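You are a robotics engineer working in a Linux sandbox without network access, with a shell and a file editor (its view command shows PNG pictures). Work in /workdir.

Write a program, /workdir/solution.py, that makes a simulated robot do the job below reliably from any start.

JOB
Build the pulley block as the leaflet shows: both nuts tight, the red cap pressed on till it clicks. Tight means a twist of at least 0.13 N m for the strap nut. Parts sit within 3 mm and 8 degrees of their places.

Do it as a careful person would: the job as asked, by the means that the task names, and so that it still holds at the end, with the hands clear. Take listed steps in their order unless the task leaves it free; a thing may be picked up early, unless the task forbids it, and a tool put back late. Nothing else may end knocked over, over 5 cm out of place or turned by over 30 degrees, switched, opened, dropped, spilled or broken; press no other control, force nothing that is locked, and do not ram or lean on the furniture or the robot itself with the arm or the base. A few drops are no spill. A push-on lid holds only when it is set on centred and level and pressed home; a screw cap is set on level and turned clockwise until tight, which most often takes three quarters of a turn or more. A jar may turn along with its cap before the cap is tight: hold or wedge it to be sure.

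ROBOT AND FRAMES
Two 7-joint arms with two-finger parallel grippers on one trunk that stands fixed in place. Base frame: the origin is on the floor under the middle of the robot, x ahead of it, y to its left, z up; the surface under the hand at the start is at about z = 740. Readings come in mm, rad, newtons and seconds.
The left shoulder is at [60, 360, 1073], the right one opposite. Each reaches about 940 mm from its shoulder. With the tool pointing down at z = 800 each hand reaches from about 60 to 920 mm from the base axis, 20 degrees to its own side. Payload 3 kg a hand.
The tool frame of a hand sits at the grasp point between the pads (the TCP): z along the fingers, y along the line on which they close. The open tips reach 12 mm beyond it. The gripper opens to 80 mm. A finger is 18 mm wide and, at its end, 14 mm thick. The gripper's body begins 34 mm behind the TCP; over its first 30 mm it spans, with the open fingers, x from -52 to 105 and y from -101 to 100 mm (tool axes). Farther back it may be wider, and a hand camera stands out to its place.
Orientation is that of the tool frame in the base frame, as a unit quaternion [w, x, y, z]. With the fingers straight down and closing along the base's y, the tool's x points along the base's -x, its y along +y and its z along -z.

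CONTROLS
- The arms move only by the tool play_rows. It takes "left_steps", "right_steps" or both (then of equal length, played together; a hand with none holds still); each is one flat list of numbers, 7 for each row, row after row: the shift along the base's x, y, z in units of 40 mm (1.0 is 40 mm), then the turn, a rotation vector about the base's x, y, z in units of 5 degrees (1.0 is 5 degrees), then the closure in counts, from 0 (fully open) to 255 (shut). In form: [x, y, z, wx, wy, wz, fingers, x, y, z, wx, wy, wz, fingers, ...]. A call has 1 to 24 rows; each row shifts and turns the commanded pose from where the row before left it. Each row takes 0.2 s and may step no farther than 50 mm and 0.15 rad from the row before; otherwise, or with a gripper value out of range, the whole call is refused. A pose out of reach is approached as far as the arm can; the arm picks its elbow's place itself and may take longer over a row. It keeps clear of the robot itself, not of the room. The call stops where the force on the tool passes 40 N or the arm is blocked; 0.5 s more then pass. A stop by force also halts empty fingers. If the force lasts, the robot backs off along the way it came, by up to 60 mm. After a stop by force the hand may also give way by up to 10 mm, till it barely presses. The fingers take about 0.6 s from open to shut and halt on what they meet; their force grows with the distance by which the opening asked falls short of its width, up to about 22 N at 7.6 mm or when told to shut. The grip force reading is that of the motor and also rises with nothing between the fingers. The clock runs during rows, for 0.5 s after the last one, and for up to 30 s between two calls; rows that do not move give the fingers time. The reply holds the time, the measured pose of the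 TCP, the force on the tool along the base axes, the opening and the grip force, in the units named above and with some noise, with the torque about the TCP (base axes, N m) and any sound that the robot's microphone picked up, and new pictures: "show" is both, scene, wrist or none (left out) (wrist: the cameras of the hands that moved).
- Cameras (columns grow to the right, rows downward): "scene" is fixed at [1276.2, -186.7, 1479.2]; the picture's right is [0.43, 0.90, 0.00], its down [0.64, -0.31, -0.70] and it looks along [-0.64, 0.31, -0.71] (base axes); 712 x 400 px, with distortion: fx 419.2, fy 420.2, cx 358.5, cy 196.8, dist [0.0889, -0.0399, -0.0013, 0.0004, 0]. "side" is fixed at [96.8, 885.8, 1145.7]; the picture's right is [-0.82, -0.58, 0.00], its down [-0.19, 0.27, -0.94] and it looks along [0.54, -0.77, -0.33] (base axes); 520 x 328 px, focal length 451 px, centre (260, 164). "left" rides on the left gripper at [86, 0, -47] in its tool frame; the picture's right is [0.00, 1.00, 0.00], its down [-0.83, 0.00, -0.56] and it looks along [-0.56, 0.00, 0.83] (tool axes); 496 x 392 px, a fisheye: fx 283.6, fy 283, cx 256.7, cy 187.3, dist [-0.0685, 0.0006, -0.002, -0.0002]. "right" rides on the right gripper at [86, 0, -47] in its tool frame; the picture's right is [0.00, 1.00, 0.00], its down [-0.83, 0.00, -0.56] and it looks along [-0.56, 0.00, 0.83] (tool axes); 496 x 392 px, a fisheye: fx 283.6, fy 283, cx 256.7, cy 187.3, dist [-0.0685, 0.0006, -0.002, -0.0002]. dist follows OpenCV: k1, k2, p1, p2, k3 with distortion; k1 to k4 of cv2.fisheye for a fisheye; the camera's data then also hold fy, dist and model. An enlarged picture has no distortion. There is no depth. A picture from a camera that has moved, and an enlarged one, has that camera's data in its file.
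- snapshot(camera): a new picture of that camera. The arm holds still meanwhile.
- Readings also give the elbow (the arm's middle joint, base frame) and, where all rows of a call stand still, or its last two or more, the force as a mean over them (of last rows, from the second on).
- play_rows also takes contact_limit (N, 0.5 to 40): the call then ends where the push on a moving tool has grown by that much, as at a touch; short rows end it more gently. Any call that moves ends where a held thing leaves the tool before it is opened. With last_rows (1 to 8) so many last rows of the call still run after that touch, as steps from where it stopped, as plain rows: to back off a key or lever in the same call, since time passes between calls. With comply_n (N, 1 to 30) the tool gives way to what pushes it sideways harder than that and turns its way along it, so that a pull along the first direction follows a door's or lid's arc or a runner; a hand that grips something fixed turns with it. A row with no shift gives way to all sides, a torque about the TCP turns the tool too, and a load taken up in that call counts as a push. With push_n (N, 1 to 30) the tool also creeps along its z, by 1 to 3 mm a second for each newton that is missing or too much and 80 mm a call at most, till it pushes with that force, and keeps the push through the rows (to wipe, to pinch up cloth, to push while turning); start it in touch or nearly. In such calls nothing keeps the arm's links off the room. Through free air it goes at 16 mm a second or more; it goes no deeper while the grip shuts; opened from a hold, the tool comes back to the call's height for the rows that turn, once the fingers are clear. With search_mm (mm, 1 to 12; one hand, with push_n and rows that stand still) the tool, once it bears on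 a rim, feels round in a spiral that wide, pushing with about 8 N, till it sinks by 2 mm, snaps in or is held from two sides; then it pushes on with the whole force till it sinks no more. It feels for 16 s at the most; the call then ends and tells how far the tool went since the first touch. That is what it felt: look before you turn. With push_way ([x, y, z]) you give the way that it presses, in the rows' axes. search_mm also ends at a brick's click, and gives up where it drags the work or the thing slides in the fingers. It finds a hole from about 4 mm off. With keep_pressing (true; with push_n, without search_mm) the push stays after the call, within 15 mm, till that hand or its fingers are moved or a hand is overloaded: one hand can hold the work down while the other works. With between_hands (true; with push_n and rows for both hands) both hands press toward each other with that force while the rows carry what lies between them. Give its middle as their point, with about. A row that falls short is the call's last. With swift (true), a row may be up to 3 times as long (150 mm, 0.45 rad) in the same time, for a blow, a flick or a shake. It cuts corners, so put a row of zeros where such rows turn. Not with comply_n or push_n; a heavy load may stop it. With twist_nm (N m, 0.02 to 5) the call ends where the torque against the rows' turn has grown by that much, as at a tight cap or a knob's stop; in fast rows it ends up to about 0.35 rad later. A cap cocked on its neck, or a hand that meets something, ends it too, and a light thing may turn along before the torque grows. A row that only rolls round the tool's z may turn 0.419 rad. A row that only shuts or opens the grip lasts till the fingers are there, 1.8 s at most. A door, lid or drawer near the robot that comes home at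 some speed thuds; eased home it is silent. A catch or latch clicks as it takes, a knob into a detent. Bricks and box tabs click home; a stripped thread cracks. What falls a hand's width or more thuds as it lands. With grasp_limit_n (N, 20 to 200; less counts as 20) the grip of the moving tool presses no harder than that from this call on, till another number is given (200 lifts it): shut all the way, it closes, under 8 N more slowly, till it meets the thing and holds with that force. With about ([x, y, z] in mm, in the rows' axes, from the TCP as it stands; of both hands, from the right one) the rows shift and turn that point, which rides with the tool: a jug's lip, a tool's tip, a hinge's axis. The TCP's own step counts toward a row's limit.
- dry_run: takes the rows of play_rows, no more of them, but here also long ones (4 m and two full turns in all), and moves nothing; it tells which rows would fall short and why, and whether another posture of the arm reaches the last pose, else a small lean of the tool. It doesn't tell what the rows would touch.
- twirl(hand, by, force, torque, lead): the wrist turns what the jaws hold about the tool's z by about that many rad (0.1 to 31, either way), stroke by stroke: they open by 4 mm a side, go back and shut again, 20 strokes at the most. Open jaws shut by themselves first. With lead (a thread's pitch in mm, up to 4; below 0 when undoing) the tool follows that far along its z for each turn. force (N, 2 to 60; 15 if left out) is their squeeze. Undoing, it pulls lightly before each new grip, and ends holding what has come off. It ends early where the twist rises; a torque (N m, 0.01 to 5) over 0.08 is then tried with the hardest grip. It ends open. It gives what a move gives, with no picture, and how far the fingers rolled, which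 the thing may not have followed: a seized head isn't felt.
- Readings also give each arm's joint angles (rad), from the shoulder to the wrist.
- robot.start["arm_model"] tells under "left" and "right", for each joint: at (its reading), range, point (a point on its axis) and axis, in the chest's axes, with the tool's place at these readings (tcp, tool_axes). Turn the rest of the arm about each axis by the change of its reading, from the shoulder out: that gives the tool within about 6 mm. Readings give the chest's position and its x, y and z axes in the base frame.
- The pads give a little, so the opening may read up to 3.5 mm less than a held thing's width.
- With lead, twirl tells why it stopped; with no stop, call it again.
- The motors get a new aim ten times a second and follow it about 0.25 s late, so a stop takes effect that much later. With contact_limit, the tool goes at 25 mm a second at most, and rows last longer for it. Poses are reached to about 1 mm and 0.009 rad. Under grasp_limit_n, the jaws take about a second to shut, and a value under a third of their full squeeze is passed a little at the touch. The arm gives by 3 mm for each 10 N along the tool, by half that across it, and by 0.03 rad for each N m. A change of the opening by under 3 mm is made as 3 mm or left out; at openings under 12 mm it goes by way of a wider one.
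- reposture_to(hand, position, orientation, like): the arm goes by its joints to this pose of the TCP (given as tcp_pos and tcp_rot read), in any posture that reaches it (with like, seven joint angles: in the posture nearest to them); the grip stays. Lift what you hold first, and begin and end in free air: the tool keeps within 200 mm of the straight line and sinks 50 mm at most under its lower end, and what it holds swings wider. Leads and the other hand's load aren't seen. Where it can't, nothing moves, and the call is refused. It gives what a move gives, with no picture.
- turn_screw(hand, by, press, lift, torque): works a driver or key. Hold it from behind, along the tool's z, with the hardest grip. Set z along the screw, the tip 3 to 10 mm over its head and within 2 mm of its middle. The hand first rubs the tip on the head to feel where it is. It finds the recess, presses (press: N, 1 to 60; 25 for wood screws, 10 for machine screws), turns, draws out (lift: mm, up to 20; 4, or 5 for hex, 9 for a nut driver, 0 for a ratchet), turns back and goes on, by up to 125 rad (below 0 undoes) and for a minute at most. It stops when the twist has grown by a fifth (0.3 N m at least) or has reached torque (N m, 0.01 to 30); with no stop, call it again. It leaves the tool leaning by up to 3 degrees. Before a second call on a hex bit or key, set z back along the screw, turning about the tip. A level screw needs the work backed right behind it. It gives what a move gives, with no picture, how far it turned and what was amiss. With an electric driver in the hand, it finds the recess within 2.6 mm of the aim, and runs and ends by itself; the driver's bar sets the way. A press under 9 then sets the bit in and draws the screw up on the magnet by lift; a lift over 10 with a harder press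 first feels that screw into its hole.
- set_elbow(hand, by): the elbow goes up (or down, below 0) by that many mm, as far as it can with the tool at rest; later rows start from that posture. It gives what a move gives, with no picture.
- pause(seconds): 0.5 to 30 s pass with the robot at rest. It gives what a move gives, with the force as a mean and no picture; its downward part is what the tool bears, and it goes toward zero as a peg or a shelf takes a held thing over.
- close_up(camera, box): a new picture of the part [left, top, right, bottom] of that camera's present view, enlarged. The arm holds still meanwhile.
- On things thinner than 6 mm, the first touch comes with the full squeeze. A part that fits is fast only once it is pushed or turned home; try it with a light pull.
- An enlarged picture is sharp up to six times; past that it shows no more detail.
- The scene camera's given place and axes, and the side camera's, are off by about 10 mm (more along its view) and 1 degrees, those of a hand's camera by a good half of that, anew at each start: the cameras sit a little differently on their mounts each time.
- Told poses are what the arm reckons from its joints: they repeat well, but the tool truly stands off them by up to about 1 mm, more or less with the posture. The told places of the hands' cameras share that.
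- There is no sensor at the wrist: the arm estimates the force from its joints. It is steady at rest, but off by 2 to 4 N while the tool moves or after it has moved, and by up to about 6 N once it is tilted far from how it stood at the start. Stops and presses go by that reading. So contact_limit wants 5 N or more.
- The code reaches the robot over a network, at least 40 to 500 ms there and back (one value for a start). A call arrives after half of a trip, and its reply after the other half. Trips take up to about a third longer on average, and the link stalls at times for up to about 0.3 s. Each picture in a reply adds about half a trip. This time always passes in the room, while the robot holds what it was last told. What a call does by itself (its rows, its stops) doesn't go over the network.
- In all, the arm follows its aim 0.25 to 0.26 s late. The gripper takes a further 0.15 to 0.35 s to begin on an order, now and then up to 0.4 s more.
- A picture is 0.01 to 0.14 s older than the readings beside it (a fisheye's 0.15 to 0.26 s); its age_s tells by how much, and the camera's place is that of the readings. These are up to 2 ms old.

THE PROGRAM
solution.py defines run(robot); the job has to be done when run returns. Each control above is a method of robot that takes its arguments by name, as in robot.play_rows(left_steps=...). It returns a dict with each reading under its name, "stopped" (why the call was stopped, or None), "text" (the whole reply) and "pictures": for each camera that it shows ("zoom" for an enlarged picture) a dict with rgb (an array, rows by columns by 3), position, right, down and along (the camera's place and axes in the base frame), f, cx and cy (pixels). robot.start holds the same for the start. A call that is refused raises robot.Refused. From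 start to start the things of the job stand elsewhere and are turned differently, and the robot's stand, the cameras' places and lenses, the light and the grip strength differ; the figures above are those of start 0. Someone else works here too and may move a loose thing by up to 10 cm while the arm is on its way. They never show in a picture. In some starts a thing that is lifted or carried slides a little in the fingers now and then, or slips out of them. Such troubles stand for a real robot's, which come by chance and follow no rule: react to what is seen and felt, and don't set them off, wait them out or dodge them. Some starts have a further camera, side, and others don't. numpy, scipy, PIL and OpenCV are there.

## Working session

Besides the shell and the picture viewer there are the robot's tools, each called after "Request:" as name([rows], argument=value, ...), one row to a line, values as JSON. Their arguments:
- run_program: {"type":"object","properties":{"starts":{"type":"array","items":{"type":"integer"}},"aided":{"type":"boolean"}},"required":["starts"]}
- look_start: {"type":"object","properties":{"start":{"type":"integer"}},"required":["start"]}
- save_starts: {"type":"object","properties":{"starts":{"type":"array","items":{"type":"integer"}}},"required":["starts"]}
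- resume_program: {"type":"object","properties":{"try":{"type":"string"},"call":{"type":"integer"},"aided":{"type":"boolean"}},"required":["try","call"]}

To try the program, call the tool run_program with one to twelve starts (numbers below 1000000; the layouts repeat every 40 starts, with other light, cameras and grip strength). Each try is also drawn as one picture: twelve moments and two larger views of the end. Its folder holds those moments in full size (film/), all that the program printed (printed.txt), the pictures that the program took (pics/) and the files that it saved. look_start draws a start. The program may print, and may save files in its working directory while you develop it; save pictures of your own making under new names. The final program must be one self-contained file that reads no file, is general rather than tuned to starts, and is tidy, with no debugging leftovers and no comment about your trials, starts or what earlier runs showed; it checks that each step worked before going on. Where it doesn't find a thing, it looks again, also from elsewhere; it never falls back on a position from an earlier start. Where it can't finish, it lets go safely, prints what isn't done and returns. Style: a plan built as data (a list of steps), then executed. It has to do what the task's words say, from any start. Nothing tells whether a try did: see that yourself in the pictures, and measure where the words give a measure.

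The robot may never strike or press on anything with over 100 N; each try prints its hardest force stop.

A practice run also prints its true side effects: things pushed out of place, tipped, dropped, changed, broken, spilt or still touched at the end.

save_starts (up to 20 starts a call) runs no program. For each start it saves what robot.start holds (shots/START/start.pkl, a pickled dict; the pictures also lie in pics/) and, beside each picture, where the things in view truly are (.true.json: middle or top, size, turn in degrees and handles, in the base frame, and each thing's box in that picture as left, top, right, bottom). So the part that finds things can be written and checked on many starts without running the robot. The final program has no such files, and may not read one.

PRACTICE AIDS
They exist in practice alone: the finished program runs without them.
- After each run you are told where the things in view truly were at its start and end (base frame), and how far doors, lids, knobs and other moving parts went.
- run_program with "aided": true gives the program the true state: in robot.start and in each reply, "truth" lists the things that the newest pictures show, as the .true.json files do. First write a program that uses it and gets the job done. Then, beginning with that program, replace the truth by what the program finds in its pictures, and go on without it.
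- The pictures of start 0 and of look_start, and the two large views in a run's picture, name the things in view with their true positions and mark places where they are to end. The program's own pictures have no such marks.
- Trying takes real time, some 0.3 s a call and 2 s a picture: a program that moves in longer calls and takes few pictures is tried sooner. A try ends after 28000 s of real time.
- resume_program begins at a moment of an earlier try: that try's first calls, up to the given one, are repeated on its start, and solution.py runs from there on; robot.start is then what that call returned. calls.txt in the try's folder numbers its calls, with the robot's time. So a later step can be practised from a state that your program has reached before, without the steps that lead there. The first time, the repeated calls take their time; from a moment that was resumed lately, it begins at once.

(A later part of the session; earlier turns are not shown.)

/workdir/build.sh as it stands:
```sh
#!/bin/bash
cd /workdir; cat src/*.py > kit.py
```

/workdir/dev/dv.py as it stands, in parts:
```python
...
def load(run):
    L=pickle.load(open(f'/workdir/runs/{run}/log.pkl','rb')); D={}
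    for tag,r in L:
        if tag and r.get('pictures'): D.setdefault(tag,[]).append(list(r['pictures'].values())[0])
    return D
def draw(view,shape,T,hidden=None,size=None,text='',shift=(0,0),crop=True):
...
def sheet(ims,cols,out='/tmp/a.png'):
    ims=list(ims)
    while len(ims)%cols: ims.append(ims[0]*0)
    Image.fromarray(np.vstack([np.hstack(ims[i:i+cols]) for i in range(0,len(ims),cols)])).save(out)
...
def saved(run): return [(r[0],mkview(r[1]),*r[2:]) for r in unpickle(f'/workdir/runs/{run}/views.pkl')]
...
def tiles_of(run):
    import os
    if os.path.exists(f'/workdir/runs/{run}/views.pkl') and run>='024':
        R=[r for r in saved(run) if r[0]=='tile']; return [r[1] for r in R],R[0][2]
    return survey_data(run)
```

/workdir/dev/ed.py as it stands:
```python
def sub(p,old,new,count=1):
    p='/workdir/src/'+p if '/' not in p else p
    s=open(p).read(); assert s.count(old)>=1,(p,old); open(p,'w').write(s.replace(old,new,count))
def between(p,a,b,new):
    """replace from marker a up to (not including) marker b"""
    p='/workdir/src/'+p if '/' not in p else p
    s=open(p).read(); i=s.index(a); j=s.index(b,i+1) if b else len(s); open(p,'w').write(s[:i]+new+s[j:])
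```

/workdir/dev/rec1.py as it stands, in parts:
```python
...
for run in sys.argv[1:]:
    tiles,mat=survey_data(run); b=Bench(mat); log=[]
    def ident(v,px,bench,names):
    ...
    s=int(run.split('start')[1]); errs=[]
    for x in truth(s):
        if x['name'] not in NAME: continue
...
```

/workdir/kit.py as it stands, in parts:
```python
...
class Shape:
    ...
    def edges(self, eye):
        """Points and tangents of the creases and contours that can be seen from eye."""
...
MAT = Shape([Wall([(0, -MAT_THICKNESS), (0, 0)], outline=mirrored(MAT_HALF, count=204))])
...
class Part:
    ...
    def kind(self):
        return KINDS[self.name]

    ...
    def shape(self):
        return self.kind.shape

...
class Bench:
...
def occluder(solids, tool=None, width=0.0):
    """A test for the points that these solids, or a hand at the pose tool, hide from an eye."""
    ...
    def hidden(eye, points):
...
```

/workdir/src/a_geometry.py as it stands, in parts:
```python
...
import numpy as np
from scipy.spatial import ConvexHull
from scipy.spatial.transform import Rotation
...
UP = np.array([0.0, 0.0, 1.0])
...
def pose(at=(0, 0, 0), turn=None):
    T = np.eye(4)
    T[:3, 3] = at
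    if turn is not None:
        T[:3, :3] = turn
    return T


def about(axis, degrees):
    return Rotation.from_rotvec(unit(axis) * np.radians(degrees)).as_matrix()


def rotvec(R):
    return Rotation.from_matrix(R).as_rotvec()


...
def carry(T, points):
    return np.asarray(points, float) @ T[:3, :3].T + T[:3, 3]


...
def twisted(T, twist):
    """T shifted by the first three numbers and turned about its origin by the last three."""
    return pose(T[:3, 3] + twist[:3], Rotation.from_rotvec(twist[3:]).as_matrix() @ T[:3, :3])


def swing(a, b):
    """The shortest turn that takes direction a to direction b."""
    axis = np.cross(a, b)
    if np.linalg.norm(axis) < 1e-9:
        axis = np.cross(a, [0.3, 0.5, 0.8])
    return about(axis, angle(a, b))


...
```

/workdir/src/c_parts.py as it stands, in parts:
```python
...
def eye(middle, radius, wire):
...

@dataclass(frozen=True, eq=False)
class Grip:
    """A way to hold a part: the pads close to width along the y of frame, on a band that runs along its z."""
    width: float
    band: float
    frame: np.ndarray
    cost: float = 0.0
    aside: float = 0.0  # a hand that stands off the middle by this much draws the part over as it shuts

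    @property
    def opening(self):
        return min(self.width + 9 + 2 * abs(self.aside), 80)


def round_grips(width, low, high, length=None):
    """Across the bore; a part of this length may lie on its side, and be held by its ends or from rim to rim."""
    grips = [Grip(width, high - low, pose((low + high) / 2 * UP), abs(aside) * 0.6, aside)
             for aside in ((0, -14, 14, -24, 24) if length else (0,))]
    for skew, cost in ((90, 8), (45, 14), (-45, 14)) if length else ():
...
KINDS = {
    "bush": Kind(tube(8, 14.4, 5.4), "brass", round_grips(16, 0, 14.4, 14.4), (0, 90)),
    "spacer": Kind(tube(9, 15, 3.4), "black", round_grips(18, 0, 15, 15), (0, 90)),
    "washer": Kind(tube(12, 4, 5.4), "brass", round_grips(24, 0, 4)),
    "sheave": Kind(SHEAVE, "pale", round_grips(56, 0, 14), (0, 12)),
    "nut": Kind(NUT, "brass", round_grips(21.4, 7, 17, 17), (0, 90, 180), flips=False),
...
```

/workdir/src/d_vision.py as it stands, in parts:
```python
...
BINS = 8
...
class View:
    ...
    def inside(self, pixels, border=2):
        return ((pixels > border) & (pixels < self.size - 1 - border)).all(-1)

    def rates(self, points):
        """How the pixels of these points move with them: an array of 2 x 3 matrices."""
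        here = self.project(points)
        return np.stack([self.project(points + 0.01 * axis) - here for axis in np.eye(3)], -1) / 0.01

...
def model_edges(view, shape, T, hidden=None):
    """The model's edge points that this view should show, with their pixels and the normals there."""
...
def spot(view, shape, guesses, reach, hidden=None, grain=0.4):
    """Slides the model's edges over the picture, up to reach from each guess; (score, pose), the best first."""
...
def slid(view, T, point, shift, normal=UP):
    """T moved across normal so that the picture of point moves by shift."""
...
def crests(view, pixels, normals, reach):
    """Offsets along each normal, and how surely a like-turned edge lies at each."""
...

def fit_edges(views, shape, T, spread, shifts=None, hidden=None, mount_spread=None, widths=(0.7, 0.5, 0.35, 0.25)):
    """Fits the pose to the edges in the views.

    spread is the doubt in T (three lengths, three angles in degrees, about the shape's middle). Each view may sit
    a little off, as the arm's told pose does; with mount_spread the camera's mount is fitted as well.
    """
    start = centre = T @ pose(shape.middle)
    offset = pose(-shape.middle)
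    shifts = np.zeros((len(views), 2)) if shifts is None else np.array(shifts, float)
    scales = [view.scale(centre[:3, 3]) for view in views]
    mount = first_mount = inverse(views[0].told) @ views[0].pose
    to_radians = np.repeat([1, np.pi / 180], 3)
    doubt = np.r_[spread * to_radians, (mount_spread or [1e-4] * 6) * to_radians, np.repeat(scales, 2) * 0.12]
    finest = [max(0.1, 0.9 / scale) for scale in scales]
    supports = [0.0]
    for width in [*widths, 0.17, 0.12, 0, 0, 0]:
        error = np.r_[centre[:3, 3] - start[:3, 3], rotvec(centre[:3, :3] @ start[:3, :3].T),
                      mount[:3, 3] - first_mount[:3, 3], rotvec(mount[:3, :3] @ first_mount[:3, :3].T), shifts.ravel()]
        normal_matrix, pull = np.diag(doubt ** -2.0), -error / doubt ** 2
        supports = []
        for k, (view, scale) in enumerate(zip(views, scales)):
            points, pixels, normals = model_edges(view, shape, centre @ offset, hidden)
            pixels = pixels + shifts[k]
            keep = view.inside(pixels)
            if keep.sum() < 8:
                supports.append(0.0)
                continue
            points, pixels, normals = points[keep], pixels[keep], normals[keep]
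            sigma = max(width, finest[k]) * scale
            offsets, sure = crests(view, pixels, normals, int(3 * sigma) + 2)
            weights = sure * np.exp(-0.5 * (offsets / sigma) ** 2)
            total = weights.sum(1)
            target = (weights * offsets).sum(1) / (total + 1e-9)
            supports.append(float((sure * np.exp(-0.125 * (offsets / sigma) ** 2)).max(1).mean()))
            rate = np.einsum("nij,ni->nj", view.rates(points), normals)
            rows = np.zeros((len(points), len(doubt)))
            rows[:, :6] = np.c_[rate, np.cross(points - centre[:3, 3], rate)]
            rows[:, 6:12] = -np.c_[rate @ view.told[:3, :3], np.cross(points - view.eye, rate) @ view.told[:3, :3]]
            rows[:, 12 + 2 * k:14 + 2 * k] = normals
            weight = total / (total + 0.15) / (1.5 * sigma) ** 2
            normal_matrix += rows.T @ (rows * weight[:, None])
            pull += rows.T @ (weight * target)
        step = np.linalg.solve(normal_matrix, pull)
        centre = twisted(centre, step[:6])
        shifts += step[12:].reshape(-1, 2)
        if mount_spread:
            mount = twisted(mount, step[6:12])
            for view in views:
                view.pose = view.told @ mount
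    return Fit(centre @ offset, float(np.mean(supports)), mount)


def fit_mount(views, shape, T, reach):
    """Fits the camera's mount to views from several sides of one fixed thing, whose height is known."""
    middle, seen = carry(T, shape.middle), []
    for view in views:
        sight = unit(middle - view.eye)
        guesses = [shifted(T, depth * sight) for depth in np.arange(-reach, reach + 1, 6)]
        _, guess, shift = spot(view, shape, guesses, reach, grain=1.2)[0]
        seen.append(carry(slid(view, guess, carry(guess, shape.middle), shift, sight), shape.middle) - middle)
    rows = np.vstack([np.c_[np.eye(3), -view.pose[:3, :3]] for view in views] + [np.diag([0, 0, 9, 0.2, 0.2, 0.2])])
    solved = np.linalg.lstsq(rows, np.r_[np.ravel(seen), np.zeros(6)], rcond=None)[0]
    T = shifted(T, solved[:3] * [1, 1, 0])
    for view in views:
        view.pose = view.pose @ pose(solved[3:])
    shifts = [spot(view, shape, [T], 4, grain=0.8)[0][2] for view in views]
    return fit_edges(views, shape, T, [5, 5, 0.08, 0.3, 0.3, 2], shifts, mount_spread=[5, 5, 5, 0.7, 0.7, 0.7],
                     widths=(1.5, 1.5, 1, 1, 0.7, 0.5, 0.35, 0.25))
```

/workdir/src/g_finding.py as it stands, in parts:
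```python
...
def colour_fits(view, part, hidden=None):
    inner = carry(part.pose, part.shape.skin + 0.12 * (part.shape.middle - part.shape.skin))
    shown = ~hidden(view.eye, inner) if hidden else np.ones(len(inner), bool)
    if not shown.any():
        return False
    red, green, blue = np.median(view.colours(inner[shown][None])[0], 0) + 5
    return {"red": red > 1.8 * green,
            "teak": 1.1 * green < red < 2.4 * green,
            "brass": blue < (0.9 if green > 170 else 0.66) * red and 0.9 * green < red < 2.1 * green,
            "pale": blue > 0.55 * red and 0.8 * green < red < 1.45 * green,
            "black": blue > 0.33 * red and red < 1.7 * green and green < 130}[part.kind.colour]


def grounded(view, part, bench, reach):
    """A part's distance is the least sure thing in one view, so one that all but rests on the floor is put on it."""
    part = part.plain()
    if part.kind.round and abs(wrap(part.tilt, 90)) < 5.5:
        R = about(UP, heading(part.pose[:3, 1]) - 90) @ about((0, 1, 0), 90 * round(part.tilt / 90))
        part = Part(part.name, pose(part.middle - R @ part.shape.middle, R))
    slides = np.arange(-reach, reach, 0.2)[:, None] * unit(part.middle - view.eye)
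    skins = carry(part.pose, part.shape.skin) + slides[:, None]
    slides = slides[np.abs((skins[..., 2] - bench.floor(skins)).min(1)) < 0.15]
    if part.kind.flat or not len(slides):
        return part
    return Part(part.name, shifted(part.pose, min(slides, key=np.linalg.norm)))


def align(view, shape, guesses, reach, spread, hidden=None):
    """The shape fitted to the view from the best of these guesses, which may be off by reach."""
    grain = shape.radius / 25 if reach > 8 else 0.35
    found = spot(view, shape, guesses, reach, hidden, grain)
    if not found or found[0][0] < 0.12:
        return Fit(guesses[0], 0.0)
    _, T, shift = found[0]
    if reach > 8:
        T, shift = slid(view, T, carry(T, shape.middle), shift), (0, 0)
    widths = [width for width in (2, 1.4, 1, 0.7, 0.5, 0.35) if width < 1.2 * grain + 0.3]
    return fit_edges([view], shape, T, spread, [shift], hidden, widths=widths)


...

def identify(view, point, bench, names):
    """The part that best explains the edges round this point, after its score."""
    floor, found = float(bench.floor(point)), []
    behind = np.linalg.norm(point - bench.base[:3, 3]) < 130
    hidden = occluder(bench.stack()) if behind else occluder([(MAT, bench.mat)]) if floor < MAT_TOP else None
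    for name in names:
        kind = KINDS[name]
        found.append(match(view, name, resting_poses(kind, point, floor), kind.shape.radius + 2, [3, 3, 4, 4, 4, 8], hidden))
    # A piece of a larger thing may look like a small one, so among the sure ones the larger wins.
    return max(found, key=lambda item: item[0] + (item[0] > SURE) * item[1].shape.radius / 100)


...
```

View /tmp/a.png

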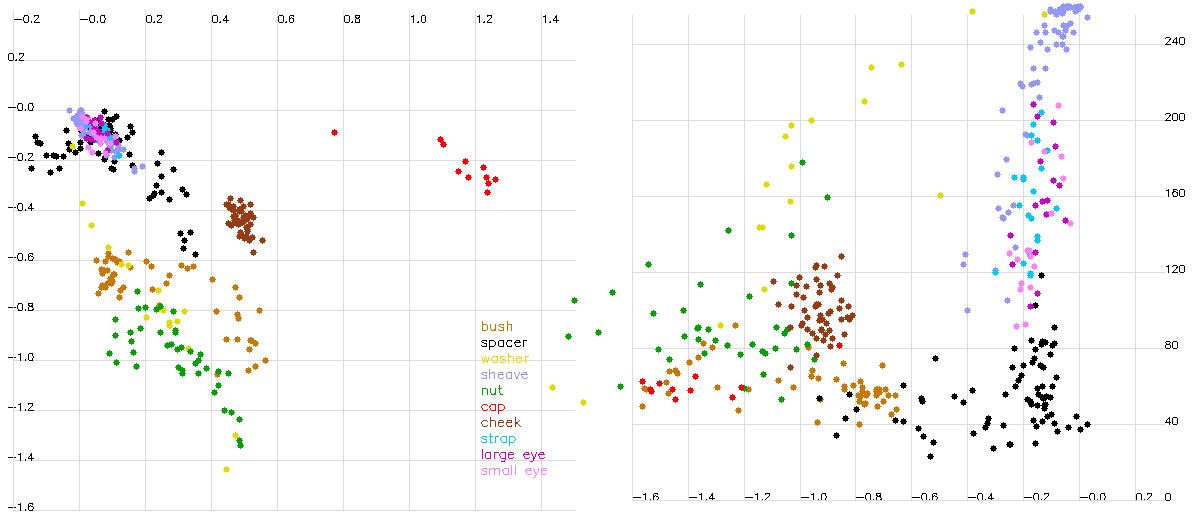

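```bash
cd /workdir && cp -r src src_v23 && ls runs/024_start41/pics | sed -n '1,12p' | tr '\n' ' ' && cat > /tmp/e.py <<'EOF'
from ed import *
between('d_vision.py','@dataclass\nclass Fit','def fit_edges','''@dataclass
class Fit:
    """Support is how surely the pictures show the model's edge points; weakest is that for the worst direction."""
    pose: np.ndarray
    support: float = 0.0
    weakest: float = 0.0
    count: int = 0
    mount: np.ndarray = None

    @property
    def evidence(self):
        return (self.support - 0.35) * self.count


''')
between('d_vision.py','    supports = [0.0]\n','def fit_mount','''    for width in [*widths, 0.17, 0.12, 0, 0, 0]:
        error = np.r_[offset_from(start, centre), offset_from(first_mount, mount), shifts.ravel()]
        normal_matrix, pull = np.diag(doubt ** -2.0), -error / doubt ** 2
        shown, ways = [], []
        for k, (view, scale) in enumerate(zip(views, scales)):
            points, pixels, normals = model_edges(view, shape, centre @ to_origin, hidden)
            pixels = pixels + shifts[k]
            keep = view.inside(pixels)
            if keep.sum() < 8:
                return Fit(T)
            points, pixels, normals = points[keep], pixels[keep], normals[keep]
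            sigma = max(width, finest[k]) * scale
            offsets, sure = crests(view, pixels, normals, int(3 * sigma) + 2)
            weights = sure * np.exp(-0.5 * (offsets / sigma) ** 2)
            total = weights.sum(1)
            target = (weights * offsets).sum(1) / (total + 1e-9)
            shown.extend((sure * np.exp(-0.125 * (offsets / sigma) ** 2)).max(1))
            ways.extend(np.arctan2(normals[:, 1], normals[:, 0]))
            rate = np.einsum("nij,ni->nj", view.rates(points), normals)
            rows = np.zeros((len(points), len(doubt)))
            rows[:, :6] = np.c_[rate, np.cross(points - centre[:3, 3], rate)]
            rows[:, 6:12] = -np.c_[rate @ view.told[:3, :3], np.cross(points - view.eye, rate) @ view.told[:3, :3]]
            rows[:, 12 + 2 * k:14 + 2 * k] = normals
            weight = total / (total + 0.15) / (1.5 * sigma) ** 2
            normal_matrix += rows.T @ (rows * weight[:, None])
            pull += rows.T @ (weight * target)
        step = np.linalg.solve(normal_matrix, pull)
        centre = twisted(centre, step[:6])
        shifts += step[12:].reshape(-1, 2)
        if mount_spread:
            mount = twisted(mount, step[6:12])
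            for view in views:
                view.pose = view.told @ mount
    shares = np.cos(np.array(ways) - np.arange(BINS)[:, None] * np.pi / BINS) ** 4
    return Fit(centre @ to_origin, np.mean(shown), (shares @ shown / shares.sum(1)).min(), len(shown), mount)


''')
sub('d_vision.py','    offset = pose(-shape.middle)\n','    to_origin = pose(-shape.middle)\n')
sub('a_geometry.py','def swing(','''def offset_from(start, end):
    """The twist that takes one pose to another."""
    return np.r_[end[:3, 3] - start[:3, 3], rotvec(end[:3, :3] @ start[:3, :3].T)]


def swing(''')
sub('c_parts.py','''    @property
    def sides(self):
        """The changes of its frame that bring each face to the top that may be there."""
        return [np.eye(4), pose(self.shape.high[2] * UP, about((1, 0, 0), 180))][:1 + self.flips]
''','''    @property
    def over(self):
        """The change of its frame that turns it over."""
        return pose(self.shape.high[2] * UP, about((1, 0, 0), 180))

    @property
    def sides(self):
        return [np.eye(4), self.over] if self.flips else [np.eye(4)]
''')
between('g_finding.py','    return {"red"','def grounded','''    return {"red": red > 1.8 * green and blue > 0.6 * green,
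            "teak": 1.1 * green < red < 2.4 * green,
            "brass": blue < (0.9 if green > 150 else 0.63) * green and 0.9 * green < red < 2.1 * green,
            "pale": blue > 0.55 * red and 0.8 * green < red < 1.45 * green,
            "black": blue > 0.5 * green and red < 1.7 * green and green < 130}[part.kind.colour]


''')
between('g_finding.py','def align','def identify','''def align(view, shape, guesses, reach, spread, hidden=None, tries=1):
    """The shape fitted to the view from the best few of these guesses, which may be off by reach."""
    grain = shape.radius / 25 if reach > 8 else 0.35
    widths = [width for width in (2, 1.4, 1, 0.7, 0.5, 0.35) if width < 1.2 * grain + 0.3]
    fits = [Fit(guesses[0])]
    for score, T, shift in spot(view, shape, guesses, reach, hidden, grain)[:tries]:
        if reach > 8:
            T, shift = slid(view, T, carry(T, shape.middle), shift), (0, 0)
        if score > 0.12:
            fits.append(fit_edges([view], shape, T, spread, [shift], hidden, widths=widths))
    return max(fits, key=lambda fit: fit.support)


def locate(view, kind, guesses, reach, spread, hidden=None, tries=1):
    """The same for a part. Where its ends differ, it lies the way round that explains more of the edges."""
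    fit = align(view, kind.shape, guesses, reach, spread, hidden, tries)
    if kind.flips or fit.support < 0.25:
        return fit
    return max(fit, align(view, kind.shape, [fit.pose @ kind.over], 4, spread, hidden), key=lambda one: one.evidence)


def match(view, name, guesses, reach, spread, hidden=None, tries=1):
    """A part fitted to the view, after its score. Straight lines support one direction only, so they score low."""
    fit = locate(view, KINDS[name], guesses, reach, spread, hidden, tries)
    part = Part(name, fit.pose)
    if fit.support < 0.25:
        return 0.0, part
    points, pixels, _ = model_edges(view, part.shape, part.pose)
    shown = (view.inside(pixels) & ~(hidden(view.eye, points) if hidden else np.False_)).mean()
    colour = 0.1 * (part.kind.colour == "red") if colour_fits(view, part, hidden) else -0.3
    return min(fit.support, fit.weakest + 0.15) - 0.8 * (1 - shown) ** 1.5 + colour, part


''')
EOF
./py /tmp/e.py; ./build.sh; sed -i 's/tiles,mat=survey_data(run)/tiles,mat=tiles_of(run)/; s/for x in truth(s):/for x in truth(s%40):/' dev/rec1.py; sed -i '/^    sheet/d' dev/rec1.py
export OMP_NUM_THREADS=1 OPENBLAS_NUM_THREADS=1; (./py dev/rec1.py 024_start{46,41,48,44} 019_start{6,26,30,23,16} > /tmp/r1.txt 2>&1 &); ./py dev/rec1.py 024_start{52,71,42,45} 019_start{11,22,12} 018_start{0,3} > /tmp/r2.txt 2>&1 ; sleep 20; cat /tmp/r1.txt /tmp/r2.txt | cut -c1-420
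```

```text
000_left.json 000_left.png 000_right.json 000_right.png 000_scene.json 000_scene.png 000_side.json 000_side.png 004_zoom.json 004_zoom.png 006_zoom.json 006_zoom.png 46 56 seeds 60s {} low [(0.63, 'sheave'), (0.64, 'large eye'), (0.66, 'bush')] rej [(0.41, 'spacer'), (0.5, 'spacer')] [('white sheave', [684.0, 296.0, 756.0], 0, (array([-0.28,  0.98,  4.44]), 9))]
     [('cap', 188, -165, 0, 158), ('nut', 150, -12, 8, 0), ('nut', 195, -296, -1, 0), ('washer', -50, 142, 2, 0)]
41 41 seeds 41s {} low [(0.66, 'spacer'), (0.68, 'nut'), (0.72, 'large eye')] rej [(0.48, 'large eye'), (0.5, 'small eye')] []
     [('cap', 176, 76, 0, 90), ('washer', -144, 34, 2, 0), ('nut', 96, -172, 9, 0), ('nut', -34, -169, 9, 0)]
48 40 seeds 44s {} low [(0.6, 'sheave'), (0.69, 'small eye'), (0.72, 'nut')] rej [(0.38, 'strap'), (0.47, 'large eye')] [('white sheave', [544.0, 322.0, 756.0], 0, (array([ 1.2 ,  0.37, -0.03]), 15))]
     [('cap', 176, -165, 0, 90), ('nut', 199, -262, 0, 0), ('washer', 112, 158, 2, 0), ('nut', 124, -135, 8, 0)]
44 49 seeds 55s {} low [(0.67, 'large eye'), (0.7, 'sheave'), (0.7, 'sheave')] rej [(0.44, 'small eye'), (0.48, 'bush')] []
     [('nut', 173, -113, 2, 90), ('washer', 148, 124, 2, 0), ('cap', -60, -76, 7, 0), ('nut', -104, -29, 9, 0)]
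6 44 seeds 47s {} low [(0.34, 'sheave'), (0.6, 'bush'), (0.62, 'cap')] rej [(0.34, 'spacer'), (0.52, 'nut')] []
     [('cap', 188, -165, -1, 167), ('washer', -51, 142, 2, 0), ('nut', 148, -11, 8, 0), ('nut', 195, -296, 0, 0)]
26 43 seeds 49s {} low [(0.6, 'large eye'), (0.63, 'sheave'), (0.63, 'spacer')] rej [(0.39, 'spacer'), (0.42, 'spacer')] [('white sheave', [538.0, 468.0, 747.0], 0, (array([0.79, 0.74, 6.05]), 13))]
     [('washer', -96, 168, 2, 0), ('cap', 57, -165, 7, 180), ('nut', -26, -114, 9, 0), ('nut', 57, -53, 9, 0)]
30 46 seeds 53s {} low [(0.62, 'sheave'), (0.67, 'large eye'), (0.7, 'spacer')] rej [(0.44, 'spacer'), (0.44, 'spacer')] [('black spacer', [650.0, 432.0, 747.0], 0, (array([-3.38,  1.14,  0.4 ]), 0)), ('black spacer', [778.0, 415.0, 748.0], 90, (array([-3.82,  2.96,  1.1 ]), 90)), ('large head eye', [610.0, 112.0, 755.0], 6, (array([-1.7 ,  0.64, -4.  ]), 7))]
     [('cap', 187, -314, -2, 0), ('washer', 46, 101, 2, 0), ('nut', -73, -58, 8, 0), ('nut', 67, 36, 9, 0)]
23 48 seeds 53s {} low [(0.6, 'spacer'), (0.64, 'sheave'), (0.64, 'sheave')] rej [(0.42, 'sheave'), (0.45, 'nut')] []
     [('cap', 145, -29, 8, 0), ('nut', 224, -267, 0, 0), ('washer', 128, 116, 2, 0), ('nut', 52, -99, 9, 0)]
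16 43 seeds 43s {} low [(0.61, 'bush'), (0.64, 'strap'), (0.71, 'large eye')] rej [(0.46, 'large eye'), (0.5, 'nut')] []
     [('nut', -113, 63, 9, 0), ('nut', 92, -149, 8, 0), ('cap', 150, 88, 8, 0), ('washer', 111, 174, 2, 0)]
52 49 seeds 55s {} low [(0.6, 'sheave'), (0.62, 'sheave'), (0.62, 'sheave')] rej [(0.49, 'large eye'), (0.51, 'large eye')] [('white sheave', [647.0, 339.0, 756.0], 0, (array([-0.78,  0.34,  3.17]), 7))]
     [('nut', 172, 14, 2, 90), ('cap', 200, -266, -2, 180), ('washer', 133, 168, 2, 0), ('nut', 134, -83, 9, 0)]
71 49 seeds 52s {} low [(0.72, 'nut'), (0.72, 'sheave'), (0.73, 'large eye')] rej [(0.44, 'bush'), (0.46, 'nut')] []
     [('nut', 172, -290, 2, 90), ('nut', 207, -288, 0, 0), ('washer', 91, 156, 2, 0), ('cap', 136, -105, 7, 0)]
42 41 seeds 45s {} low [(0.61, 'cap'), (0.63, 'large eye'), (0.66, 'bush')] rej [(0.45, 'bush'), (0.5, 'bush')] []
     [('nut', 169, 27, 1, 10), ('nut', 205, -290, -1, 0), ('cap', 58, -23, 7, 180), ('washer', -78, 156, 2, 0)]
45 49 seeds 58s {} low [(0.61, 'large eye'), (0.68, 'strap'), (0.68, 'strap')] rej [(0.5, 'nut'), (0.5, 'spacer')] []
     [('nut', 175, -248, 0, 0), ('nut', 54, 14, 8, 0), ('cap', -28, -154, 8, 0), ('washer', -1, 117, 2, 0)]
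11 45 seeds 52s {} low [(0.58, 'nut'), (0.58, 'nut'), (0.64, 'cap')] rej [(0.7, 'nut'), (0.71, 'nut')] []
     [('washer', 80, 151, 2, 0), ('cap', 61, -139, 7, 180), ('nut', -58, -82, 9, 0), ('nut', 240, -218, 2, 83)]
22 56 seeds 62s {'nut': 1} low [(0.49, 'sheave'), (0.59, 'sheave'), (0.6, 'large eye')] rej [(0.41, 'spacer'), (0.44, 'small eye')] [('large head eye', [536.0, -22.0, 755.0], 6, (array([-3.27, -1.33,  1.58]), 9)), ('white sheave', [731.0, 215.0, 756.0], 0, (array([-1.12,  1.62,  5.87]), 13))]
     [('cap', -114, -108, 7, 180), ('washer', -45, 132, 2, 0), ('nut', -122, -172, 9, 0)]
12 41 seeds 43s {} low [(0.57, 'large eye'), (0.64, 'cap'), (0.66, 'sheave')] rej [(0.51, 'small eye'), (0.51, 'small eye')] []
     [('nut', 171, 14, 2, 90), ('cap', 201, -267, -2, 180), ('washer', 132, 168, 2, 0), ('nut', 133, -83, 9, 0)]
0 46 seeds 51s {} low [(0.61, 'sheave'), (0.61, 'sheave'), (0.66, 'spacer')] rej [(0.45, 'large eye'), (0.46, 'spacer')] []
     [('nut', 175, -290, -1, 0), ('cap', 146, -172, 8, 0), ('washer', -148, 44, 2, 0), ('nut', 61, 34, 9, 0)]
3 43 seeds 46s {} low [(0.46, 'sheave'), (0.68, 'sheave'), (0.68, 'spacer')] rej [(0.36, 'nut'), (0.46, 'nut')] []
     [('washer', 148, 223, 2, 0), ('nut', 80, -170, 9, 0), ('nut', 23, -155, 10, 7), ('cap', -123, -148, 8, 0)]
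```

```bash
cd /workdir && cat > /tmp/e.py <<'EOF'
from ed import *
between('d_vision.py','@dataclass\nclass Fit','def fit_edges','''@dataclass
class Fit:
    """A pose, with the pixels of the model's edge points, the directions across them and how surely each is shown."""
    pose: np.ndarray
    edges: np.ndarray = field(default_factory=lambda: np.zeros((1, 4)))
    mount: np.ndarray = None

    @property
    def support(self):
        return self.edges[:, 3].mean()

    @property
    def weakest(self):
        """The support in the direction that has least."""
        shares = np.cos(self.edges[:, 2] - np.arange(BINS)[:, None] * np.pi / BINS) ** 4
        return (shares @ self.edges[:, 3] / shares.sum(1)).min()

    def lead(self, other, gap):
        """The evidence for the edges that lie more than gap from those of another fit."""
        own = KDTree(other.edges[:, :2]).query(self.edges[:, :2])[0] > gap
        return (self.edges[own, 3] - 0.25).sum()


''')
sub('a_geometry.py','import ConvexHull','import ConvexHull, KDTree')
sub('d_vision.py','        shown, ways = [], []\n','        edges = []\n')
sub('d_vision.py','''            shown.extend((sure * np.exp(-0.125 * (offsets / sigma) ** 2)).max(1))
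            ways.extend(np.arctan2(normals[:, 1], normals[:, 0]))
''','''            shown = (sure * np.exp(-0.125 * (offsets / sigma) ** 2)).max(1)
            edges.append(np.c_[pixels, np.arctan2(normals[:, 1], normals[:, 0]), shown])
''')
between('d_vision.py','    shares = np.cos(np.array(ways)','def fit_mount','    return Fit(centre @ to_origin, np.vstack(edges), mount)\n\n\n')
between('g_finding.py','def locate','def match','''def locate(view, kind, guesses, reach, spread, hidden=None, tries=1):
    """The same for a part. Where its ends differ, the edges that only one way round has tell which is which."""
    fit = align(view, kind.shape, guesses, reach, spread, hidden, tries)
    if kind.flips or fit.support < 0.25:
        return fit
    twin, gap = align(view, kind.shape, [fit.pose @ kind.over], 4, spread, hidden), 1.1 * view.scale(fit.pose[:3, 3])
    return twin if twin.support > 0.25 and twin.lead(fit, gap) > fit.lead(twin, gap) else fit


''')
EOF
./py /tmp/e.py; ./build.sh; cat > /tmp/t.py <<'EOF'
from dv import *
import glob,os
ims=[]
def both(v,kind,T,hid,tag):
    a=align(v,kind.shape,[T],5,[3,3,4,4,4,8],hid); b=align(v,kind.shape,[a.pose@kind.over],4,[3,3,4,4,4,8],hid); g=1.1*v.scale(T[:3,3])
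    la,lb=a.lead(b,g),b.lead(a,g); w=a if la>lb else b
    ims.append((abs(la-lb),draw(v,kind.shape,w.pose,hid,size=120,text='%s\n%.0f %.0f'%(tag,max(la,lb),min(la,lb)))))
for s in (41,48,44,52,71):
    for k,r in enumerate(saved(f'024_start{s}')):
        if r[0]=='tile' or (k%3 and r[2][2,2]>.9): continue
        both(r[1],KINDS[r[0]],r[2],occluder([(MAT,r[3])]),str(s))
for f in sorted(glob.glob('dev/cand/0*.pkl')):
    run=os.path.basename(f)[:-4]; tiles,mat=tiles_of(run); log,loose=pickle.load(open(f,'rb')); done=set()
    for vi,name,P,score,hid in log:
        if name in('cap','nut') and score>.55 and any(n==name and np.linalg.norm((Q-P)[:3,3])<20 for n,Q in loose) and (vi,*np.round(P[:2,3]/30)) not in done:
            done.add((vi,*np.round(P[:2,3]/30))); both(tiles[vi],KINDS[name],P,occluder([(MAT,mat)]),'s'+run[9:])
ims.sort(key=lambda x:x[0]); print(len(ims)); sheet([i for _,i in ims[:78]],13)
EOF
./py /tmp/t.py
```

```text
88
```

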